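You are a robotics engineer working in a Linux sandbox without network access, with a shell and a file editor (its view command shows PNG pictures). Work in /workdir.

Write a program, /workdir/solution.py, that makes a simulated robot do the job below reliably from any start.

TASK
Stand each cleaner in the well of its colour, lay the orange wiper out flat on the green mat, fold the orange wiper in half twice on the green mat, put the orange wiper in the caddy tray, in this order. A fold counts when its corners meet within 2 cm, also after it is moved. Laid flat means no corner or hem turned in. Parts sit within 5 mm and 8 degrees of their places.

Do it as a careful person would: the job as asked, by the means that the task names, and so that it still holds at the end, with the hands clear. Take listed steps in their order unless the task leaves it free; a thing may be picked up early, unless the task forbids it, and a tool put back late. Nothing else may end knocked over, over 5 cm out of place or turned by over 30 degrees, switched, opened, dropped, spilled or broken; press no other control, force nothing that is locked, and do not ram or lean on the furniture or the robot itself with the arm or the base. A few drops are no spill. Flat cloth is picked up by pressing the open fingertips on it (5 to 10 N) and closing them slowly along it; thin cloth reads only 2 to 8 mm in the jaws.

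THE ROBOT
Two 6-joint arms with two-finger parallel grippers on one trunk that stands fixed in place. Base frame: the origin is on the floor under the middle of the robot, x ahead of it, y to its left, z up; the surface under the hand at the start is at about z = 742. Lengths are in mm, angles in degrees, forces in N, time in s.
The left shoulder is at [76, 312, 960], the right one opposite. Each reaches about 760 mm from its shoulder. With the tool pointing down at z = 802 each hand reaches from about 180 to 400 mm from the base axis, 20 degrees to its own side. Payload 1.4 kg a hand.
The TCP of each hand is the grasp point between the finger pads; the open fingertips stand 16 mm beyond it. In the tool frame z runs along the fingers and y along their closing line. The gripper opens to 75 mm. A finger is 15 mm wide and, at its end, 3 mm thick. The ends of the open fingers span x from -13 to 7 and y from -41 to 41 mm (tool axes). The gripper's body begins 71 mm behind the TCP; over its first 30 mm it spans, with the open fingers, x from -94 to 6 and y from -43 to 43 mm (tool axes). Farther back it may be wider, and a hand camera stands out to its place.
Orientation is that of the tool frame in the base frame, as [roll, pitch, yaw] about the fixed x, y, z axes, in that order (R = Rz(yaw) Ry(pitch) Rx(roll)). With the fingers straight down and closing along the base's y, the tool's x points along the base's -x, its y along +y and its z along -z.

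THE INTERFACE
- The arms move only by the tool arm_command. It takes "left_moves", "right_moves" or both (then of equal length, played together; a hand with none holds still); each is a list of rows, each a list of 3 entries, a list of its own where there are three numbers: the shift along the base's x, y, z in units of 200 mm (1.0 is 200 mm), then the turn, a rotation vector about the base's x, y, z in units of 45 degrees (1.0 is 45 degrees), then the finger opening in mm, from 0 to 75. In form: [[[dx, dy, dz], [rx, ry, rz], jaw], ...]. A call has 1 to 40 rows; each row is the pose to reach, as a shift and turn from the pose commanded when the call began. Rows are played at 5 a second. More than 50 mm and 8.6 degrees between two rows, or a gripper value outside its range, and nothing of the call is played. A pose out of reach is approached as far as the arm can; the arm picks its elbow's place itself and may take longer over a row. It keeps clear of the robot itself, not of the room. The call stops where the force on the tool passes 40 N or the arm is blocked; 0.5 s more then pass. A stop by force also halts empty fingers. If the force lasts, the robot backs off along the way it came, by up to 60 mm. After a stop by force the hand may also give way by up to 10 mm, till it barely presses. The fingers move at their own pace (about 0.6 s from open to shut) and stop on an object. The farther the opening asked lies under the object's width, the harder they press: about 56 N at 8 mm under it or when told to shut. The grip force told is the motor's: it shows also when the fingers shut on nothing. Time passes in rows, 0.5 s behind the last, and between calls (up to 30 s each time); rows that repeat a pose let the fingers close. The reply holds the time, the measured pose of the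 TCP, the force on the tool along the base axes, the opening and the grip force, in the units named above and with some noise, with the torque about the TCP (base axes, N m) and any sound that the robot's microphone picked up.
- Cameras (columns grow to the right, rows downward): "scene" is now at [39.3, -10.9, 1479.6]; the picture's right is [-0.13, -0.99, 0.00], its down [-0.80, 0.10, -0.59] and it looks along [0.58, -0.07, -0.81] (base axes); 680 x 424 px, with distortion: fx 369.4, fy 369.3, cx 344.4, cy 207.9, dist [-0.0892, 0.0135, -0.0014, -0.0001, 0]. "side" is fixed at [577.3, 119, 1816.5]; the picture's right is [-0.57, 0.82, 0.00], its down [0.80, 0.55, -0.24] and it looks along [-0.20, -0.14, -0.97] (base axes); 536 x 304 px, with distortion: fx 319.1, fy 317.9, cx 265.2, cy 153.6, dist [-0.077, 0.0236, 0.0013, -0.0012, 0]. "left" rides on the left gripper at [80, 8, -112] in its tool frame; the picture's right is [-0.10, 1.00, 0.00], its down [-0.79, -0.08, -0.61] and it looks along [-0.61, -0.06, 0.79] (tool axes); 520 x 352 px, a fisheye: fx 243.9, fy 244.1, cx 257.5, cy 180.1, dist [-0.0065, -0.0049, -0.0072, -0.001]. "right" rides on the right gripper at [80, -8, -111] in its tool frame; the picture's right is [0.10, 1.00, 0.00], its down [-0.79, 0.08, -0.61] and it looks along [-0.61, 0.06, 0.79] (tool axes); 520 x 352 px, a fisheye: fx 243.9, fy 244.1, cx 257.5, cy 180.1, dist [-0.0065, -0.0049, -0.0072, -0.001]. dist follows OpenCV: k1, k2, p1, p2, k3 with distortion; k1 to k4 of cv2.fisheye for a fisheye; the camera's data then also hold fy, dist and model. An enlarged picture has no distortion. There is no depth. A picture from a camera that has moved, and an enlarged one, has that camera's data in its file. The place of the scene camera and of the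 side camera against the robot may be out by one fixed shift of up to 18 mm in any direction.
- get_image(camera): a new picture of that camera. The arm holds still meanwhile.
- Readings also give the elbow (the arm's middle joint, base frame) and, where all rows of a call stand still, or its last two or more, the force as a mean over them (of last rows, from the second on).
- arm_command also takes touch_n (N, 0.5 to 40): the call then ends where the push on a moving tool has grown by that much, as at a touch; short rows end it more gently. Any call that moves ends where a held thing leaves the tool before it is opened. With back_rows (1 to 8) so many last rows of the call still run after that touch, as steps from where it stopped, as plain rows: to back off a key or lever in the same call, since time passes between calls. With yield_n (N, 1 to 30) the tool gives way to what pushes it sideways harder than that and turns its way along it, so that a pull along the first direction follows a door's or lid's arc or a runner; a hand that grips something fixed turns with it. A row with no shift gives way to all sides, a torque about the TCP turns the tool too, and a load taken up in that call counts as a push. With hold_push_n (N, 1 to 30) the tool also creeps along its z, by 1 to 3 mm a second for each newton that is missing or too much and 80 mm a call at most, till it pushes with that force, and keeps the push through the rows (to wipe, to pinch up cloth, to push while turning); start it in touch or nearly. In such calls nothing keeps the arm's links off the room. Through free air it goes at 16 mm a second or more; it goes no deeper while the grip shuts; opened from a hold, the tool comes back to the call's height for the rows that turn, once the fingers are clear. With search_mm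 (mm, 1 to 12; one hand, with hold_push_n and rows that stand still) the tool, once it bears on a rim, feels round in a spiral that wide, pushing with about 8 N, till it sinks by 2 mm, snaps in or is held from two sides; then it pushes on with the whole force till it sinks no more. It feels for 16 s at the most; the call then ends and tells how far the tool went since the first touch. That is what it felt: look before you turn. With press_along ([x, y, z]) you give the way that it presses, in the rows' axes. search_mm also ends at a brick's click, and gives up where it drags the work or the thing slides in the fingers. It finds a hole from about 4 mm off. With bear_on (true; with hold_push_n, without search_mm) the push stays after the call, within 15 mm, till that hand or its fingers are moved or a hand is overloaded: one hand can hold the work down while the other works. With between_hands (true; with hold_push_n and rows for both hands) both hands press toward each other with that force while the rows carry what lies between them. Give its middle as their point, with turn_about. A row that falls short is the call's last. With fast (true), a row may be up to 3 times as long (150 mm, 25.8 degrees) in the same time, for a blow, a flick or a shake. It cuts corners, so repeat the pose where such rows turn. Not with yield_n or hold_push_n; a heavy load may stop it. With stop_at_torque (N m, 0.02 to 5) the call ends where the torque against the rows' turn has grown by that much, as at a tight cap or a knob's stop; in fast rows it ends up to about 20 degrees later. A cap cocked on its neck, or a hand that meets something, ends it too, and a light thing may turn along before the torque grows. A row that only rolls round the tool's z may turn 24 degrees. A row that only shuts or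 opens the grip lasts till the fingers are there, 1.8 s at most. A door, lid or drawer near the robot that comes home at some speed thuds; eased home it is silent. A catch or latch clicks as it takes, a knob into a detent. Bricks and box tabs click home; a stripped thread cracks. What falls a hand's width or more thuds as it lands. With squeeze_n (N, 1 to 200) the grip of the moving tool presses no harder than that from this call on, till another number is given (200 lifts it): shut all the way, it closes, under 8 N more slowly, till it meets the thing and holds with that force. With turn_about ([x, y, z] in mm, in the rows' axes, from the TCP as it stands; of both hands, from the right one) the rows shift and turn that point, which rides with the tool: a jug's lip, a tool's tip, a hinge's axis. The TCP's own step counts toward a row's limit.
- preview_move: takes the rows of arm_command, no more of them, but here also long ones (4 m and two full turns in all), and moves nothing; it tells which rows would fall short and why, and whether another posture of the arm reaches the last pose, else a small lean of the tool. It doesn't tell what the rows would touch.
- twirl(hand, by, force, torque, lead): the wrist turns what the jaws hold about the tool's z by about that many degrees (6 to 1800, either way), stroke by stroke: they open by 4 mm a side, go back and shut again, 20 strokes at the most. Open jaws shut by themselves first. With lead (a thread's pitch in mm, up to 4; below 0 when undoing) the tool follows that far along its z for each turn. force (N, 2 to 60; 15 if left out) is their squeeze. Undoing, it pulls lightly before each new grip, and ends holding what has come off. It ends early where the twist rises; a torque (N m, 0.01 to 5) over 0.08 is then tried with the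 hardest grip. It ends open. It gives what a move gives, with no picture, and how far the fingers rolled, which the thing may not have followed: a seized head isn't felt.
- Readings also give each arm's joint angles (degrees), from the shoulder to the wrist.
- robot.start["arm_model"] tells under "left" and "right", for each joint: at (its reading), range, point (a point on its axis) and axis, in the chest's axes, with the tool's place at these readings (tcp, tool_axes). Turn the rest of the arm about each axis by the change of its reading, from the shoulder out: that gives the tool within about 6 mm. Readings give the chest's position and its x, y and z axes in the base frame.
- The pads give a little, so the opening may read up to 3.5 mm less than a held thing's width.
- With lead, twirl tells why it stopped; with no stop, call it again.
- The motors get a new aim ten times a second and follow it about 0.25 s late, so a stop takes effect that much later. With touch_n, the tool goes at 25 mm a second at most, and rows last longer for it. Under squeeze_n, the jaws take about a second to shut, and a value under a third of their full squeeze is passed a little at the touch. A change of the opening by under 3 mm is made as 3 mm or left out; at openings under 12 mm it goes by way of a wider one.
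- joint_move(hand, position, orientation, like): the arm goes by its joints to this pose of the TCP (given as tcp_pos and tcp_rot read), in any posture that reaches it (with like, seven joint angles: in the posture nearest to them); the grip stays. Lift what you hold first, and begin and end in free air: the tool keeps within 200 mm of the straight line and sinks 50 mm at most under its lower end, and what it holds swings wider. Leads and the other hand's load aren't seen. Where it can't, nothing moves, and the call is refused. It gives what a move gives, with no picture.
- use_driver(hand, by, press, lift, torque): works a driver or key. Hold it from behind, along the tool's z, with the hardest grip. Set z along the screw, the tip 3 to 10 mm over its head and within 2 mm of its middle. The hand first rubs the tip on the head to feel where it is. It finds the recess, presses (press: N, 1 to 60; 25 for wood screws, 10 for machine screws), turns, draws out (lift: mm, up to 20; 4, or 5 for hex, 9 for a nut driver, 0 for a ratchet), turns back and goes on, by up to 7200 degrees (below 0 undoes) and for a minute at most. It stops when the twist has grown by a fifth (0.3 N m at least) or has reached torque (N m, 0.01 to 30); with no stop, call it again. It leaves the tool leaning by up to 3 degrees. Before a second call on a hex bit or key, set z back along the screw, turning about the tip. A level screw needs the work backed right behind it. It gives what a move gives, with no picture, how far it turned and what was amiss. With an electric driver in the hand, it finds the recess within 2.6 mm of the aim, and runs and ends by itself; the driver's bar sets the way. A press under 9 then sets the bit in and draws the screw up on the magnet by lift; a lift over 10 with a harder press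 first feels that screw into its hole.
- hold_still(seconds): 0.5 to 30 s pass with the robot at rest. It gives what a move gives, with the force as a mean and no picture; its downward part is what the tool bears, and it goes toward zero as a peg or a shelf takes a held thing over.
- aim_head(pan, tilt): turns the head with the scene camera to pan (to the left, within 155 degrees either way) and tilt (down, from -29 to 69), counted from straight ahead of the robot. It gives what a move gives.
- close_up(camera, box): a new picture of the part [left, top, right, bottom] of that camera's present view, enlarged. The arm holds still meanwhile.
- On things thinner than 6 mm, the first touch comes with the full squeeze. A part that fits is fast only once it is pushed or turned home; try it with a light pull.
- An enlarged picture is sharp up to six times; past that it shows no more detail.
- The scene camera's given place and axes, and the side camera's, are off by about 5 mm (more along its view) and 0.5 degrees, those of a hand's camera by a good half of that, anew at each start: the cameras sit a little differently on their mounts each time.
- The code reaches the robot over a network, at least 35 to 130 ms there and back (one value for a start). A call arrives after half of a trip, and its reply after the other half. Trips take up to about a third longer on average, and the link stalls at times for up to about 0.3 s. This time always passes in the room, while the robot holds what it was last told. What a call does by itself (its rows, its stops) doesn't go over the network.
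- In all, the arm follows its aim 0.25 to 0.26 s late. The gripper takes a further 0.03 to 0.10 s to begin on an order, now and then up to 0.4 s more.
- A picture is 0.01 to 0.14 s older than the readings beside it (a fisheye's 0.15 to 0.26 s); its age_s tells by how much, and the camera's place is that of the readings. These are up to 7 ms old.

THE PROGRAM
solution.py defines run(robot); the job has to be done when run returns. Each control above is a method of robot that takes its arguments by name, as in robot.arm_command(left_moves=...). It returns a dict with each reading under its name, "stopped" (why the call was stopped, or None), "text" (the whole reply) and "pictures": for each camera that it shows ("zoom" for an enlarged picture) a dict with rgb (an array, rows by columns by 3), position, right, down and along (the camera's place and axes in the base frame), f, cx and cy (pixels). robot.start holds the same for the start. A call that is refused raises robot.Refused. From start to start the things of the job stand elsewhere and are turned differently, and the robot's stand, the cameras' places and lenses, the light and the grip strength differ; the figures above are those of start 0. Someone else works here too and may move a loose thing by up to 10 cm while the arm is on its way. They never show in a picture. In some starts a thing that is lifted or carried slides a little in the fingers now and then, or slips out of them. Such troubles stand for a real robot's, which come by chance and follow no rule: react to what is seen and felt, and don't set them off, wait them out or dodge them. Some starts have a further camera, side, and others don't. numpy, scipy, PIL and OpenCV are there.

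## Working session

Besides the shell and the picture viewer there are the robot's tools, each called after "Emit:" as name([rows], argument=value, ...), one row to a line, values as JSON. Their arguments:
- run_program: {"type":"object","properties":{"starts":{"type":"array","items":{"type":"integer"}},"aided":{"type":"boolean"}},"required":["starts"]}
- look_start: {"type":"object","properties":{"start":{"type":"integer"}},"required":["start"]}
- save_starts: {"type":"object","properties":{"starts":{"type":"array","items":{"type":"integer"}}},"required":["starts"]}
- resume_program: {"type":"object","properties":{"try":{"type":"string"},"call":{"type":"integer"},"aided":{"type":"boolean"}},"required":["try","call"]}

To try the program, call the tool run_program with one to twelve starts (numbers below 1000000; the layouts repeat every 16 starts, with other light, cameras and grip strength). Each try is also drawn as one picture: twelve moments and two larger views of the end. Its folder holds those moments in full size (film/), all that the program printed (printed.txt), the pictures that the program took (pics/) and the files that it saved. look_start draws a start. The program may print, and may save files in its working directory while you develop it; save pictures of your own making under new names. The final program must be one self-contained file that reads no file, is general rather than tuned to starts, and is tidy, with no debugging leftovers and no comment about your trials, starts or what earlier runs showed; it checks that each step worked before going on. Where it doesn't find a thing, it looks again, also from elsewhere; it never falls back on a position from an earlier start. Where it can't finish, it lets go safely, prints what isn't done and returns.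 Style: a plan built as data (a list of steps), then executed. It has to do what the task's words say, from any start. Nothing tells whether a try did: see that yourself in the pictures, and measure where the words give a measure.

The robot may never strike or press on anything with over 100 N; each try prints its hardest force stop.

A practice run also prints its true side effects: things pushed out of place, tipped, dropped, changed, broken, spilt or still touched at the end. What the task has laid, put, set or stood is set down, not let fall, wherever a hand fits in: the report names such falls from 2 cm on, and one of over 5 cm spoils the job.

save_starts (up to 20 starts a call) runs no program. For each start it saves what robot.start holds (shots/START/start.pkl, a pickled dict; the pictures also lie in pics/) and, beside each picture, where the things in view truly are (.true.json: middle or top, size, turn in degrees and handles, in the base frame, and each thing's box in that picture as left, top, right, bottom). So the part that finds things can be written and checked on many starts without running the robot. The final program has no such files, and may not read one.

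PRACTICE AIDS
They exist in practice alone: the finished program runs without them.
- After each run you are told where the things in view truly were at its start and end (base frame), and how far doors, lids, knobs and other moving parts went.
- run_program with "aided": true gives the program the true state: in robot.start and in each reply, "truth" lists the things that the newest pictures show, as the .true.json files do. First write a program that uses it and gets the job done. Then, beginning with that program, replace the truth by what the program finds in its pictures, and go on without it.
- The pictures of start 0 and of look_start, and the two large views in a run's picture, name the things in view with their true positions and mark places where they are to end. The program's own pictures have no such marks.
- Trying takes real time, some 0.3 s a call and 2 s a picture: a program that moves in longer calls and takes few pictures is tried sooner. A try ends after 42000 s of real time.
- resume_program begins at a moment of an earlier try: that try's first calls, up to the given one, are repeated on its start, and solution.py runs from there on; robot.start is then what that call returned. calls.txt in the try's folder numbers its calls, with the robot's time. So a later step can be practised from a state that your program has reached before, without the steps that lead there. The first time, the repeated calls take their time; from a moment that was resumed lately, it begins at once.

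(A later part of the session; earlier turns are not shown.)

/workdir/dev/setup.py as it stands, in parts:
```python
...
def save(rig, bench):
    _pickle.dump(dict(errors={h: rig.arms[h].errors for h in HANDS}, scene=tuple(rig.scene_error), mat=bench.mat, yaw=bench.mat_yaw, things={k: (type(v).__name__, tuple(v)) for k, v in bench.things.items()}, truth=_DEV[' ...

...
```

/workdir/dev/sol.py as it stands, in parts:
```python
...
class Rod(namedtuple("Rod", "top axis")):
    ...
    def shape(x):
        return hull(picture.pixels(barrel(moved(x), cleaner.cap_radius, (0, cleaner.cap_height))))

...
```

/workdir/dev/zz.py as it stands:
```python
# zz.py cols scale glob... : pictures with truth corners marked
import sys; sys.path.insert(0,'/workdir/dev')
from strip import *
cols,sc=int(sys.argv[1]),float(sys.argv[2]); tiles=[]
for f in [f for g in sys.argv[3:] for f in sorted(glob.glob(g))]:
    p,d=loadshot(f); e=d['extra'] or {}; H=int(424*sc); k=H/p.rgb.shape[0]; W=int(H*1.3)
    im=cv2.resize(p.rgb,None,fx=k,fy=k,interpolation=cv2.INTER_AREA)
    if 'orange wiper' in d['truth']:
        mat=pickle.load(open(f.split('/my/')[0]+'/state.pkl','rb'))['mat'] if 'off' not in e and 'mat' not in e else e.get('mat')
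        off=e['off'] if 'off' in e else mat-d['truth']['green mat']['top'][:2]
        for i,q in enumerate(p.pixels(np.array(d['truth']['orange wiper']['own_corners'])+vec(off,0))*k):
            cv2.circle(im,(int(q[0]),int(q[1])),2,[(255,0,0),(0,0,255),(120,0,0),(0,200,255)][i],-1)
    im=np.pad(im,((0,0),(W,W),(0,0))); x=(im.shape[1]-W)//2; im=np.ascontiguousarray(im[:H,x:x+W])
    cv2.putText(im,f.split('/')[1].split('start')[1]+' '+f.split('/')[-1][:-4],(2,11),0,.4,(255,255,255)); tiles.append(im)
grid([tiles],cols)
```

```bash
cd /workdir && for s in 6 10 14 3 9; do grep -h -A2 "hang C" runs/042_start$s/dev.log | grep "hang C\|laid C" | cut -c1-150 | sed "s/^/$s /"; done; python dev/zz.py 8 0.42 'runs/042_start6/my/*hang.pkl' 'runs/042_start6/my/*laid.pkl' 'runs/042_start10/my/*hang.pkl' 'runs/042_start10/my/*laid.pkl' 'runs/042_start14/my/03*hang.pkl' 'runs/042_start14/my/04*laid.pkl' 'runs/042_*/my/*quarter_hand.pkl' 'runs/042_*/my/*tray.pkl'
```

```text
6 [480 t977] hang C [[473, -333, 761], [199, -242, 765], [206, -227, 751], [486, -308, 777]] d [288, 21, 292, 32, 287, 294] top 895.0 open 0.15
6 [482 t981] laid C [[496, -236, 755], [227, -138, 751], [227, -146, 746], [514, -200, 747]] d [286, 9, 292, 41, 283, 293] top 763.0 open 0.48
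10 [261 t494] hang C [[474, -323, 743], [193, -240, 746], [209, -223, 745], [482, -306, 766]] d [293, 23, 286, 29, 283, 297] top 889.0 open 0.12
10 [263 t498] laid C [[491, -259, 749], [220, -144, 750], [231, -148, 746], [511, -218, 755]] d [294, 12, 288, 46, 282, 300] top 761.0 open 0.5
10 [444 t916] hang C [[489, -324, 770], [219, -243, 761], [205, -213, 745], [478, -303, 752]] d [282, 36, 287, 29, 305, 266] top 886.0 open 0.14
10 [446 t920] laid C [[509, -238, 757], [246, -141, 757], [220, -144, 748], [490, -227, 750]] d [280, 27, 282, 23, 304, 258] top 762.0 open 0.48
14 [259 t497] hang C [[212, -234, 763], [475, -314, 772], [476, -323, 741], [209, -232, 759]] d [275, 32, 282, 5, 279, 278] top 899.0 open 0.13
14 [261 t501] laid C [[231, -136, 745], [507, -203, 749], [501, -253, 754], [236, -147, 749]] d [284, 50, 285, 12, 294, 276] top 768.0 open 0.5
14 [401 t786] hang C [[199, -231, 770], [471, -315, 762], [481, -330, 755], [205, -238, 754]] d [284, 19, 290, 18, 299, 277] top 896.0 open 0.14
14 [403 t790] laid C [[227, -128, 747], [500, -231, 753], [507, -236, 759], [229, -146, 749]] d [291, 10, 292, 18, 300, 284] top 769.0 open 0.5
3 [285 t587] hang C [[212, -223, 745], [208, -227, 753], [476, -327, 749], [483, -313, 765]] d [9, 286, 22, 286, 283, 288] top 895.0 open 0.11
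3 [287 t590] laid C [[236, -146, 746], [234, -145, 747], [506, -242, 755], [515, -223, 753]] d [2, 288, 21, 289, 286, 291] top 766.0 open 0.48
3 [448 t940] hang C [[208, -234, 743], [482, -313, 762], [481, -305, 747], [206, -218, 769]] d [285, 17, 289, 30, 282, 291] top 893.0 open 0.12
3 [450 t943] laid C [[228, -157, 743], [504, -229, 752], [498, -242, 743], [234, -120, 751]] d [285, 16, 290, 38, 283, 291] top 767.0 open 0.51
9 [284 t544] hang C [[204, -245, 755], [202, -217, 770], [478, -318, 746], [472, -336, 753]] d [31, 294, 20, 283, 283, 295] top 893.0 open 0.15
9 [286 t548] laid C [[231, -147, 761], [228, -122, 749], [498, -242, 748], [505, -234, 763]] d [27, 295, 18, 287, 283, 299] top 766.0 open 0.49
9 [329 t607] hang C [[260, -316, 781], [251, -288, 745], [279, -298, 763], [303, -303, 791]] d [46, 34, 37, 46, 31, 71] top 907.0 open 0.12
9 [331 t610] laid C [[351, -231, 774], [321, -221, 751], [377, -234, 743], [419, -218, 743]] d [39, 58, 44, 75, 40, 98] top 799.0 open 0.24
```

View /workdir/v/m.png

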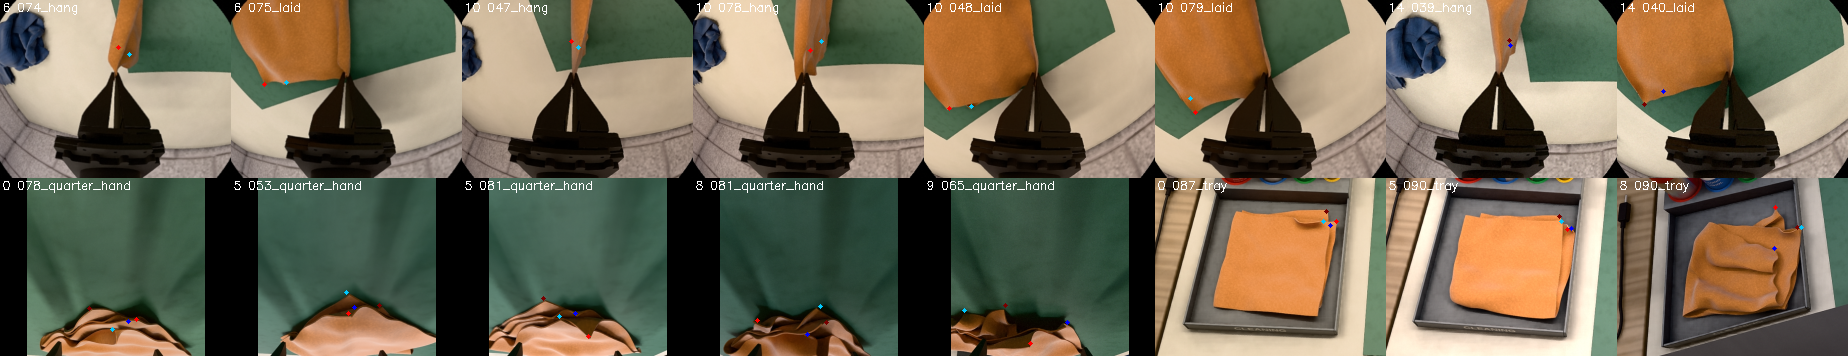

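```bash
cd /workdir && for d in runs/042_*; do grep -h -A1 "== half" $d/dev.log | grep -v "^--" | sed -E "s/ C \[\[.*\]\] / /; s/^\[[0-9]* t[0-9]*\]//" | paste - - | sed "s/^/${d#*start}/" | cut -c1-150; done; python dev/zz.py 8 0.55 'runs/042_*/my/*half_scene.pkl'; python - <<'E'
from PIL import Image; import numpy as np
im=np.array(Image.open('/workdir/v/m.png')); W=im.shape[1]//8
Image.fromarray(np.hstack([im[:,k*W+50:k*W+W-50] for k in range(8)])).save('/workdir/v/m.png')
E
```

```text
0 == half 0.498 d [282, 14, 285, 11, 293, 273] top 762.0 open 0.51	 sides [146.9 293.2 146.7 300.8] stagger 1.7
10 == half 0.514 d [294, 12, 288, 46, 282, 300] top 757.0 open 0.52	 sides [162.5 295.9 138.5 305.1] stagger 22.4
10 == half 0.508 d [280, 27, 283, 22, 304, 259] top 758.0 open 0.52	 sides [145.2 307.5 149.1 304.9] stagger -4.9
11 == half 0.500 d [291, 24, 286, 21, 304, 274] top 768.0 open 0.51	 sides [149.6 297.5 144.  303. ] stagger 13.3
12 == half 0.490 d [294, 4, 293, 10, 299, 289] top 753.0 open 0.51	 sides [143.4 295.3 146.6 297.8] stagger -2.4
12 == half 0.490 d [289, 6, 294, 18, 292, 291] top 760.0 open 0.51	 sides [142.6 298.3 146.4 297.1] stagger -0.3
14 == half 0.505 d [284, 50, 285, 13, 294, 276] top 761.0 open 0.52	 sides [157.2 298.8 143.2 296.3] stagger 29.7
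14 == half 0.494 d [292, 10, 292, 19, 300, 284] top 760.0 open 0.5	 sides [145.5 294.2 146.5 306.5] stagger 9.8
3 == half 0.480 d [3, 288, 20, 288, 286, 290] top 765.0 open 0.49	 sides [141.4 293.8 144.  296.9] stagger 9.7
3 == half 0.505 d [285, 16, 291, 37, 283, 291] top 760.0 open 0.52	 sides [143.2 294.9 158.6 296.9] stagger 10.6
5 == half 0.490 d [289, 6, 296, 20, 294, 290] top 761.0 open 0.51	 sides [145.5 290.6 146.9 299.8] stagger -3.6
5 == half 0.498 d [282, 23, 287, 5, 292, 277] top 761.0 open 0.51	 sides [144.2 297.  147.6 302. ] stagger 8.5
6 == half 0.475 d [286, 10, 293, 40, 284, 295] top 760.0 open 0.49	 sides [142.6 291.3 143.7 292.2] stagger 16.0
8 == half 0.493 d [280, 19, 289, 8, 293, 276] top 765.0 open 0.51	 sides [143.4 294.9 147.7 301.5] stagger -6.5
9 == half 0.494 d [28, 296, 16, 287, 283, 300] top 766.0 open 0.51	 sides [146.  278.2 154.9 310. ] stagger 8.9
```

View /workdir/v/m.png

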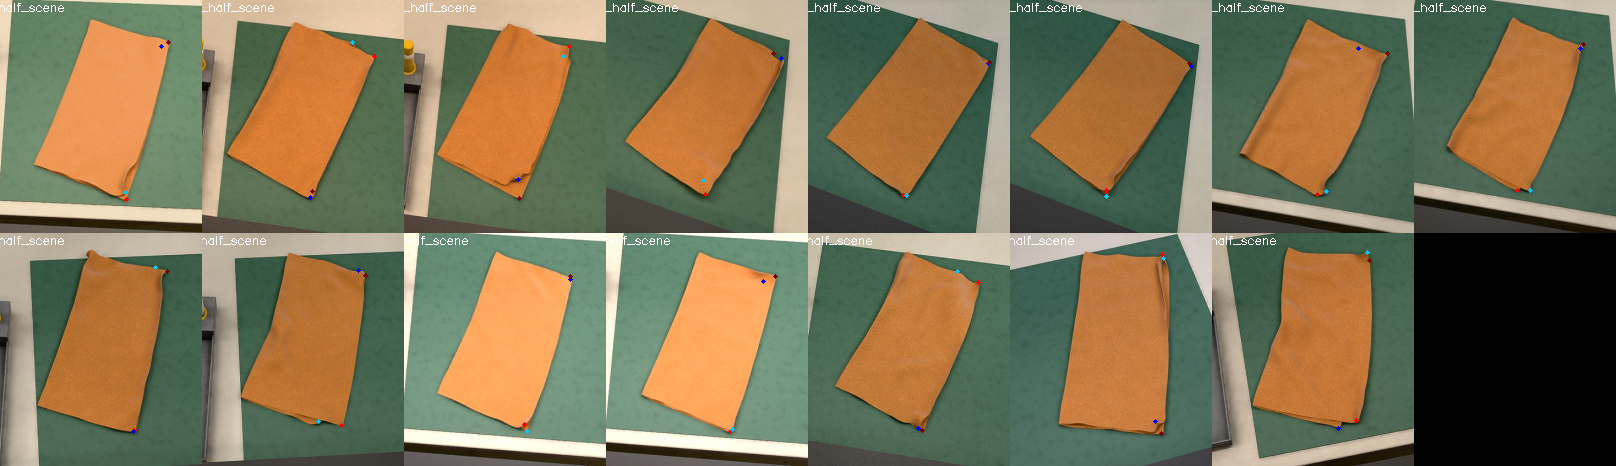

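```bash
cd /workdir && wc -l src/*.py dev/*.py
```

```text
   298 src/10_geometry.py
   192 src/20_rig.py
    76 src/30_vision.py
   173 src/40_bench.py
   416 src/50_cleaners.py
   188 src/60_cloth.py
   127 src/70_spread.py
   121 src/80_fold.py
    13 dev/arch.py
    48 dev/armfit.py
    18 dev/calfit.py
    50 dev/calfit2.py
    46 dev/calfit3.py
    21 dev/calfit4.py
    11 dev/capcheck.py
    16 dev/cc.py
     4 dev/cfg.py
    32 dev/common.py
     9 dev/crop.py
    15 dev/curl.py
    77 dev/devtools.py
    23 dev/dims.py
     4 dev/ed.py
    74 dev/expA.py
    23 dev/expB.py
    44 dev/expC.py
    36 dev/expD.py
    31 dev/expE.py
    72 dev/expF.py
   101 dev/expG.py
    17 dev/expH.py
    18 dev/expI.py
    52 dev/expJ.py
    65 dev/expK.py
   105 dev/expL.py
    27 dev/expM.py
    79 dev/expN.py
    17 dev/expO.py
    28 dev/expP.py
    59 dev/expQ.py
    21 dev/fake.py
    11 dev/flatcheck.py
    24 dev/footcheck.py
    17 dev/footscan.py
    20 dev/g3.py
    19 dev/gm.py
    89 dev/lib0.py
    34 dev/matsize.py
    12 dev/pinches.py
    20 dev/plancheck.py
    44 dev/poseerr.py
    25 dev/pushes.py
    41 dev/setup.py
  1591 dev/sol.py
     8 dev/st2.py
    29 dev/strip.py
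    13 dev/surveycheck.py
    10 dev/trials.py
    15 dev/zz.py
  4869 total
```

```bash
cd /workdir && cat src/10_geometry.py src/20_rig.py
```

```text
"""Stand four cleaners in their wells, then spread, fold and stow a wiper.

Lengths are in mm and angles in degrees. Places are given in a frame that is
the robot's base frame as the scene camera sees it, levelled on the green mat.
"""
import contextlib
import functools
import itertools
from collections import namedtuple

import cv2
import numpy as np
from scipy import ndimage, optimize
from scipy.spatial import KDTree
from scipy.spatial.transform import Rotation

HANDS = ("left", "right")
OTHER = {"left": "right", "right": "left"}
SIDE = {"left": 1.0, "right": -1.0}
UP = np.array([0.0, 0.0, 1.0])

MAT_Z, MAT_SIZE = 742.0, 381.0
TABLE_Z = 740.0
WIPER_SIZE = 296.0
FINGERTIP = np.array([0.0, 0.0, 14.0])

Pose = namedtuple("Pose", "pos rot")


class Trouble(Exception):
    """A step did not work out."""


# ---------------------------------------------------------------- geometry

def vec(*parts):
    return np.hstack(parts).astype(float)


def length(v):
    return np.linalg.norm(v, axis=-1)


def unit(v):
    return v / np.maximum(length(v), 1e-9)[..., None]


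def heading(v):
    return np.degrees(np.arctan2(v[..., 1], v[..., 0]))


def toward(angle):
    angle = np.radians(angle)
    return np.stack([np.cos(angle), np.sin(angle)], axis=-1)


def leftward(v):
    return np.stack([-v[..., 1], v[..., 0]], axis=-1)


def wrap(angle, period=360.0):
    return (angle + period / 2) % period - period / 2


def at_height(xy, z):
    xy = np.asarray(xy, float)[..., :2]
    return np.concatenate([xy, np.broadcast_to(z, xy.shape[:-1])[..., None]], axis=-1)


def turn(rotvec):
    shape = np.shape(rotvec)[:-1] + (3, 3)
    return Rotation.from_rotvec(np.reshape(rotvec, (-1, 3)), degrees=True).as_matrix().reshape(shape)


def turn_between(start, end):
    return Rotation.from_matrix(end @ start.T).as_rotvec(degrees=True)


def tool(azimuth, lean):
    """Tool axes with a level closing line and the fingers leaning toward azimuth."""
    angles = np.stack(np.broadcast_arrays(azimuth, np.negative(lean)), axis=-1)
    return Rotation.from_euler("ZY", angles, degrees=True).as_matrix() * [-1.0, 1.0, -1.0]


def azimuth_of(pose):
    return heading(-leftward(pose.rot[:2, 1]))


def tip_pose(point, rot):
    """The pose that puts the fingertips at a point."""
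    return Pose(point - rot @ FINGERTIP, rot)


def tip_of(pose):
    return pose.pos + pose.rot @ FINGERTIP


def stacked(poses):
    return Pose(*map(np.array, zip(*poses)))


def shifted(pose, shift):
    return Pose(pose.pos + shift, pose.rot)


def between(start, end, share):
    return Pose(start.pos + share * (end.pos - start.pos),
                turn(share * turn_between(start.rot, end.rot)) @ start.rot)


# --------------------------------------------------------- arm and gripper

class Arm:
    """The joints of one arm, and how far the hand truly lies from its readings."""

    LIMITS = np.array([[-110.0, -60, 26, -88, -70, -118], [110, 118, 170, 88, 70, 118]])
    WRIST, MOTOR = vec(44.0, 0.0, 166.3), 42.0  # from the wrist to the TCP; the radius of the wrist's motor
    SAG = vec(0, 0.065, 0.1, 0.25, 0.7, 0)  # degrees for each N m that a joint bears
    # The errors are: six joint zeros, shift and tilt of the base, turn and shift of the camera.
    USUAL_ERRORS = vec(0, -0.6, 0.3, np.zeros(6), 0.1, -0.7, np.zeros(6))
    ERROR_SPREAD = vec(0.5, 0.5, 0.5, 1.3, 1.5, 3, 5, 5, 5, 0.2, 0.3, 0.3, 0.3, 0.3, 2.8, 2.8, 2.8)

    def __init__(self, hand):
        self.base = vec(60, 300 * SIDE[hand], 960)
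        self.errors = self.USUAL_ERRORS

    def bearing(self, point):
        return heading(point[..., :2] - self.base[:2])

    def angles(self, pose):
        """Joint angles, from the base to the wrist, for one pose or an array of them."""
        upper_arm, forearm = 264.0, np.hypot(245.0, 60.0)
        wrist = pose.pos - pose.rot @ self.WRIST - self.base
        swing = heading(wrist)
        hand = turn(-np.multiply.outer(swing, UP)) @ pose.rot * [-1, 1, -1]
        pitch = np.arctan2(hand[..., 0, 2], hand[..., 2, 2])
        out = length(wrist[..., :2]) - 20.0 + 74.0 * np.sin(pitch)
        rise = wrist[..., 2] + 74.0 * np.cos(pitch)
        bend = np.arccos(np.clip((out ** 2 + rise ** 2 - upper_arm ** 2 - forearm ** 2)
                                 / (2 * upper_arm * forearm), -1, 1))
        shoulder = np.arctan2(out, rise) - np.arctan2(forearm * np.sin(bend), upper_arm + forearm * np.cos(bend))
        elbow = bend + np.arctan2(60.0, 245.0)
        return np.degrees(np.stack([np.radians(swing), shoulder, elbow, pitch + np.pi - shoulder - elbow,
                                    -np.arcsin(np.clip(hand[..., 1, 2], -1, 1)),
                                    np.arctan2(hand[..., 1, 0], hand[..., 1, 1])], axis=-1))

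    def links(self, angles):
        """Axis and place of each joint, and the pose of the tool."""
        axes, places, place, rot = [], [], self.base, np.eye(3)
        chain = ((2, (20, 0, 0)), (1, (0, 0, 264)), (1, (-60, 0, 245)),
                 (1, (0, 0, -74)), (0, (0, 0, 0)), (2, (-44, 0, -166.3)))
        for angle, (axis, link) in zip(angles - [0, 0, 0, 180, 0, 0], chain):
            axes.append(rot[:, axis])
            places.append(place)
            rot = rot @ turn(angle * np.eye(3)[axis])
            place = place + rot @ link
        return np.array(axes), np.array(places), Pose(place, rot * [-1, 1, -1])

    def slack(self, angles):
        """How far the joints stand from their readings."""
        axes, places, pose = self.links(angles)
        centres = np.vstack([(places[1:4] + places[2:5]) / 2,
                             places[4] + [[0, 0, 30], [15, 0, 90]] @ pose.rot.T])
        moments = np.cross(centres - places[:, None], -0.00981 * UP) * vec(1.2, 1.0, 0.4, 0.4, 0.7)[:, None]
        return self.errors[:6] + self.SAG * np.triu(np.einsum("jmk,jk->jm", moments, axes), -1).sum(axis=1)

    def true(self, read):
        angles, tilt = self.angles(read), turn(vec(self.errors[9:11], 0))
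        pose = self.links(angles + self.slack(angles))[2]
        return Pose(self.base + self.errors[6:9] + tilt @ (pose.pos - self.base), tilt @ pose.rot)

    def true_angles(self, pose):
        tilt = turn(vec(self.errors[9:11], 0))
        return self.angles(Pose(self.base + (pose.pos - self.base - self.errors[6:9]) @ tilt, tilt.T @ pose.rot))

    def told(self, pose):
        """What the arm has to read for the hand to be truly at this pose."""
        angles = self.true_angles(pose)
        return self.links(angles - self.slack(angles))[2]

    def room(self, pose):
        """Degrees left to the nearest joint limit; below 0 if out of reach."""
        angles = self.true_angles(pose) - self.errors[:6]
        return np.minimum(angles - self.LIMITS[0], self.LIMITS[1] - angles).min(axis=-1)

    def motor(self, pose):
        """The middle of the motor that stands out from the wrist, for one pose or an array of them."""
        wrist = pose.pos - pose.rot @ self.WRIST
        return wrist + 70 * unit(np.cross(pose.rot[..., 2], at_height(leftward(wrist[..., :2] - self.base[:2]), 0)))

    def limbs(self, pose):
        """The upper arm, the forearm and the wrist, as obstacles to the other hand."""
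        joints, motor = self.links(self.true_angles(pose))[1], self.motor(pose)
        return [Link(joints[1], joints[2], 60.0), Link(joints[2], joints[3], 55.0),
                Link(joints[3], motor, self.MOTOR), Link(joints[4], motor, self.MOTOR)]

    def clearance(self, pose, points, obstacles):
        """The least distance from points of the tool, and from the wrist's motor, to the obstacles."""
        motor = self.motor(pose)
        return np.min([clearance(pose, points, obstacles)]
                      + [thing.distance(motor) - self.MOTOR for thing in obstacles if not isinstance(thing, Wall)], axis=0)

    def camera(self, read, mount):
        """The true pose of a camera that is said to sit at mount in the tool frame."""
        pose = self.true(read)
        return Pose(pose.pos + pose.rot @ (mount.pos + self.errors[14:]),
                    pose.rot @ turn(self.errors[11:14]) @ mount.rot)

    def swing_to(self, start, end, draw):
        """Poses on the way that turns all joints evenly, with the hand drawn in on the way by draw."""
        first, last = self.angles(start), self.angles(end)
        poses = []
        for share in np.linspace(0, 1, 21)[1:-1]:
            pose = self.links(first + (last - first) * share)[2]
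            poses.append(shifted(pose, vec(-draw * np.sin(np.pi * share) * toward(self.bearing(pose.pos)), 0)))
        return poses + [end]


def gripper_points(opening):
    """Points on the surface of the hand, in the tool frame."""
    points = []
    for z, back, thick in ((15, -8, 3), (5, -13, 4), (-5, -21, 7), (-16, -30, 10), (-28, -41, 15),
                           (-39, -55, 22), (-48, -72, 29), (-55, -95, 31), (-70, -95, 31)):
        for x in np.linspace(back, 7, 2 + int(-back / 14)):
            points += [(x, side * (opening / 2 + out), z)
                       for side in (-1, 1) for out in np.linspace(0, thick, 2 + thick // 16)]
    points += itertools.product(np.linspace(-94, 6, 8), np.linspace(-46, 46, 7), (-64, -88))
    for z in (-105, -125, -145, -170, -200, -240):
        points += [(*(vec(-44, 0) + 32 * toward(angle)), z) for angle in range(0, 360, 30)]
    points += [(x, 0, -118) for x in range(0, 70, 14)]
    points += itertools.product((66, 84, 102), (-22, 0, 22), (-102, -120, -138))
    return np.array(points, float)


class Post(namedtuple("Post", "centre radius top")):
    """An upright cylinder that stands on the table."""

    def distance(self, points):
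        flat = np.sqrt((points[..., 0] - self.centre[0]) ** 2 + (points[..., 1] - self.centre[1]) ** 2)
        return outside(flat - self.radius, points[..., 2] - self.top)


class Block(namedtuple("Block", "centre yaw half bottom top")):
    """An upright box."""

    def distance(self, points):
        (cos, sin), x, y = toward(self.yaw), points[..., 0] - self.centre[0], points[..., 1] - self.centre[1]
        flat = outside(abs(x * cos + y * sin) - self.half[0], abs(y * cos - x * sin) - self.half[1])
        return outside(flat, np.maximum(points[..., 2] - self.top, self.bottom - points[..., 2]))


class Wall(namedtuple("Wall", "point normal")):
    """An upright plane; the free side is the one that the normal points to."""

    def distance(self, points):
        return (points[..., :2] - self.point) @ self.normal


class Link(namedtuple("Link", "start end radius")):
    """A rod with round ends."""

    def distance(self, points):
        along = self.end - self.start
        share = np.clip((points - self.start) @ along / (along @ along), 0, 1)
        return length(points - self.start - share[..., None] * along) - self.radius


class Cloud(KDTree):
    """A thing that is known by points on its surface."""

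    def distance(self, points):
        return self.query(points, distance_upper_bound=90)[0].clip(max=90) - 8


def walls_between(tips):
    """For each hand, a wall half way to the other hand's fingertips, if that hand is at work too."""
    return {hand: [Wall((tip + tips[OTHER[hand]])[:2] / 2, unit((tip - tips[OTHER[hand]])[:2]))]
            if len(tips) > 1 else [] for hand, tip in tips.items()}


def outside(a, b):
    return np.sqrt(np.maximum(a, 0) ** 2 + np.maximum(b, 0) ** 2) + np.minimum(np.maximum(a, b), 0)


def placed(pose, points):
    """Where points of the tool are, for one pose or an array of them."""
    return points @ np.swapaxes(pose.rot, -1, -2) + pose.pos[..., None, :]


def clearance(pose, points, obstacles):
    """The least distance from points of the tool to the obstacles, for one pose or an array of them."""
    cloud = placed(pose, points)
    return np.min([thing.distance(cloud).min(axis=-1) for thing in obstacles], axis=0)


ROBOT_BODY = {"shelf": Block(vec(0, 0), 0.0, (170.0, 410.0), 805.0, 865.0),
              "left shoulder": Post(vec(60, 300), 76.0, 1030.0), "right shoulder": Post(vec(60, -300), 76.0, 1030.0)}
TABLE = Block(vec(0, 0), 0.0, (2000.0, 2000.0), 0.0, MAT_Z)


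# ------------------------------------------------------- cameras and motion

class Picture:
    """A picture together with the place and lens of its camera."""

    def __init__(self, data):
        self.rgb = data["rgb"]
        self.pos = np.array(data["position"], float)
        axes = np.array([data["right"], data["down"], data["along"]], float).T
        self.rot = Rotation.from_matrix(axes).as_matrix()
        self.lens = np.array([[data["f"], 0, data["cx"]], [0, data.get("fy", data["f"]), data["cy"]], [0, 0, 1.0]])
        self.dist = np.array(data["dist"], float) if "dist" in data else np.zeros(5)
        self.fisheye = data.get("model") == "fisheye"
        self.size = vec(self.rgb.shape[1], self.rgb.shape[0])

    def pixels(self, points):
        x, y, z = np.moveaxis((np.asarray(points, float) - self.pos) @ self.rot, -1, 0)
        if self.fisheye:
            off = np.maximum(np.hypot(x, y), 1e-9)
            angle = np.minimum(np.arctan2(off, z), 1.3)
            scale = angle * np.polyval(vec(self.dist[::-1], 1), angle ** 2) / off
            x, y = x * scale, y * scale
        else:
            k1, k2, p1, p2, k3 = self.dist
            x, y = x / np.maximum(z, 1e-3), y / np.maximum(z, 1e-3)
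            r2 = x * x + y * y
            scale = np.polyval([k3, k2, k1, 1], np.minimum(r2, 2.5))
            x, y = (x * scale + 2 * p1 * x * y + p2 * (r2 + 2 * x * x),
                    y * scale + 2 * p2 * x * y + p1 * (r2 + 2 * y * y))
        return np.stack([x, y], axis=-1) * self.lens.diagonal()[:2] + self.lens[:2, 2]

    def rays(self, pixels):
        pixels = np.asarray(pixels, float)
        flat = pixels.reshape(-1, 1, 2)
        if self.fisheye:
            plane = cv2.fisheye.undistortPoints(flat, self.lens, self.dist)
        else:
            plane = cv2.undistortPointsIter(flat, self.lens, self.dist, None, None, (3, 20, 1e-6))
        return unit(at_height(plane.reshape(pixels.shape), 1.0)) @ self.rot.T

    def places(self, pixels, z):
        """Where the rays through these pixels come down to height z."""
        return strike(self.pos, self.rays(pixels), z)

    def inside(self, pixels, margin=0):
        return np.all((pixels >= margin) & (pixels <= self.size - 1 - margin), axis=-1)


def strike(origin, rays, z):
    return origin[:2] + rays[..., :2] * ((z - origin[2]) / np.minimum(rays[..., 2], -1e-3))[..., None]


def sample(image, pixels):
    """Interpolated values of an image at any array of pixel places."""
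    if image.ndim == 3:
        return np.stack([sample(image[..., k], pixels) for k in range(image.shape[2])], axis=-1)
    return ndimage.map_coordinates(image, [pixels[..., 1], pixels[..., 0]], np.float32, order=1, mode="nearest")


class Rig:
    """The robot, with the corrections found for its arms and its scene camera."""

    def __init__(self, robot):
        self.robot = robot
        self.state = dict(robot.start)
        self.arms = {hand: Arm(hand) for hand in HANDS}
        self.jaw = {hand: min(75.0, self.width(hand)) for hand in HANDS}
        self.scene_error = Pose(np.zeros(3), np.eye(3))
        self.lenses = dict(robot.start["pictures"])
        self.mounts = {hand: self.mount(hand, Picture(self.lenses[hand])) for hand in HANDS}

    def call(self, control, **arguments):
        try:
            reply = getattr(self.robot, control)(**arguments)
        except self.robot.Refused as refusal:
            raise Trouble(f"{control} was refused: {refusal}") from None
        self.state.update(reply)
        return reply

    def reading(self, hand):
        return Pose(vec(self.state[hand + "_tcp_pos"]),
                    Rotation.from_euler("xyz", self.state[hand + "_tcp_rot"], degrees=True).as_matrix())

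    def pose(self, hand):
        return self.arms[hand].true(self.reading(hand))

    def tip(self, hand):
        return tip_of(self.pose(hand))

    def width(self, hand):
        return self.state[hand + "_width"]

    def mount(self, hand, picture):
        read = self.reading(hand)
        return Pose((picture.pos - read.pos) @ read.rot, read.rot.T @ picture.rot)

    def placed(self, camera, data):
        picture = Picture(data)
        if camera == "scene":
            picture.pos, picture.rot = picture.pos + self.scene_error.pos, self.scene_error.rot @ picture.rot
        else:
            picture.pos, picture.rot = self.arms[camera].camera(self.reading(camera), self.mount(camera, picture))
        return picture

    def look(self, camera):
        self.lenses[camera] = self.call("get_image", camera=camera)["pictures"][camera]
        return self.placed(camera, self.lenses[camera])

    def view(self, camera):
        """The geometry of a camera's whole view as it is now, without a new picture."""
        picture = self.placed(camera, self.lenses[camera])
        if camera != "scene":
            picture.pos, picture.rot = self.arms[camera].camera(self.reading(camera), self.mounts[camera])
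        return picture

    def look_at(self, camera, points):
        """An enlarged picture that takes in these points."""
        view = self.view(camera)
        pixels = np.clip(view.pixels(points).reshape(-1, 2), 0, view.size)
        middle = (pixels.min(axis=0) + pixels.max(axis=0)) / 2
        half = np.minimum(np.maximum(np.ptp(pixels, axis=0) / 2 + 2, view.size / 12), view.size / 2)
        middle = np.clip(middle, half, view.size - half)
        box = [int(edge) for edge in vec(middle - half, middle + half)]
        return self.placed(camera, self.call("close_up", camera=camera, box=box)["pictures"]["zoom"])

    def wait(self, seconds):
        self.call("hold_still", seconds=seconds)

    def play(self, tracks, jaws=None, **options):
        """Play one reading a row for each hand in tracks; tell why the motion stopped, if it did."""
        count = len(next(iter(tracks.values())))
        openings = {hand: np.broadcast_to((jaws or {}).get(hand, self.jaw[hand]), count) for hand in tracks}
        origins, done = {hand: self.reading(hand) for hand in tracks}, 0
        while done < count:
            rows = {hand: np.array([[(pose.pos - origins[hand].pos) / 200, turn_between(origins[hand].rot, pose.rot) / 45]
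                                    for pose in track[done:done + 40]]) for hand, track in tracks.items()}
            # A call holds 40 rows at most, and its turn is kept well under half a circle.
            take = min(np.argmax(np.append(length(part[:, 1]) > 2.2, True)) for part in rows.values())
            stopped = self.call("arm_command", **options, **{
                hand + "_moves": [row.tolist() + [float(jaw)] for row, jaw in zip(part[:take], openings[hand][done:])]
                for hand, part in rows.items()})["stopped"]
            done += take
            origins = {hand: track[done - 1] for hand, track in tracks.items()}
            self.jaw.update({hand: float(openings[hand][done - 1]) for hand in tracks})
            if stopped:
                return stopped
            for hand, goal in origins.items():
                if "hold_push_n" not in options and length(self.reading(hand).pos - goal.pos) > 38:
                    return f"the {hand} hand fell short"
        return None

    def try_move(self, routes, step=44.0, jaws=None, **options):
        """Lead the hands through their waypoints together, at up to step mm a row; tell why they stopped early."""
        routes = {hand: [self.reading(hand)] + [self.arms[hand].told(pose) for pose in
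                                                (route if isinstance(route, list) else [route])]
                  for hand, route in routes.items()}
        legs = np.max([[max(length(b.pos - a.pos) / step, length(turn_between(a.rot, b.rot)) / 7.4, 1e-3)
                        for a, b in zip(route, route[1:])] for route in routes.values()], axis=0)
        ends = np.cumsum(vec(0, legs))
        pace = np.ones(int(np.ceil(ends[-1])) + (1 if ends[-1] > 2 else 0))
        pace[[0, -1]] = 0.5 if ends[-1] > 2 else 1.0
        marks = np.interp(np.cumsum(pace) / pace.sum() * ends[-1], ends, np.arange(len(ends)))
        leg = np.minimum(marks.astype(int), len(legs) - 1)
        tracks = {hand: [between(route[k], route[k + 1], mark - k) for k, mark in zip(leg, marks)]
                  for hand, route in routes.items()}
        return self.play(tracks, jaws, **options)

    def move(self, routes, step=44.0, jaws=None, **options):
        stopped = self.try_move(routes, step, jaws, **options)
        if stopped:
            raise Trouble(f"a move ended early: {stopped}")

    def nudge(self, hand, pose):
        """Make a short move and let the hand come to rest."""
        start, goal = self.reading(hand), self.arms[hand].told(pose)
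        count = 1 + int(max(length(goal.pos - start.pos) / 8, length(turn_between(start.rot, goal.rot)) / 4))
        stopped = self.play({hand: [between(start, goal, (k + 1) / count) for k in range(count)] + [goal]})
        if stopped:
            raise Trouble(f"a move ended early: {stopped}")

    def settle(self, poses, within=1.5):
        """Correct the hands till they rest at these poses."""
        for _ in range(4):
            if max(length(tip_of(pose) - self.tip(hand)) for hand, pose in poses.items()) < within:
                return
            self.move(poses, step=15)

    def stand(self, jaws, **options):
        """Play rows that stand still; jaws holds each hand's openings, one a row."""
        return self.play({hand: [self.reading(hand)] * len(row) for hand, row in jaws.items()}, jaws, **options)
```

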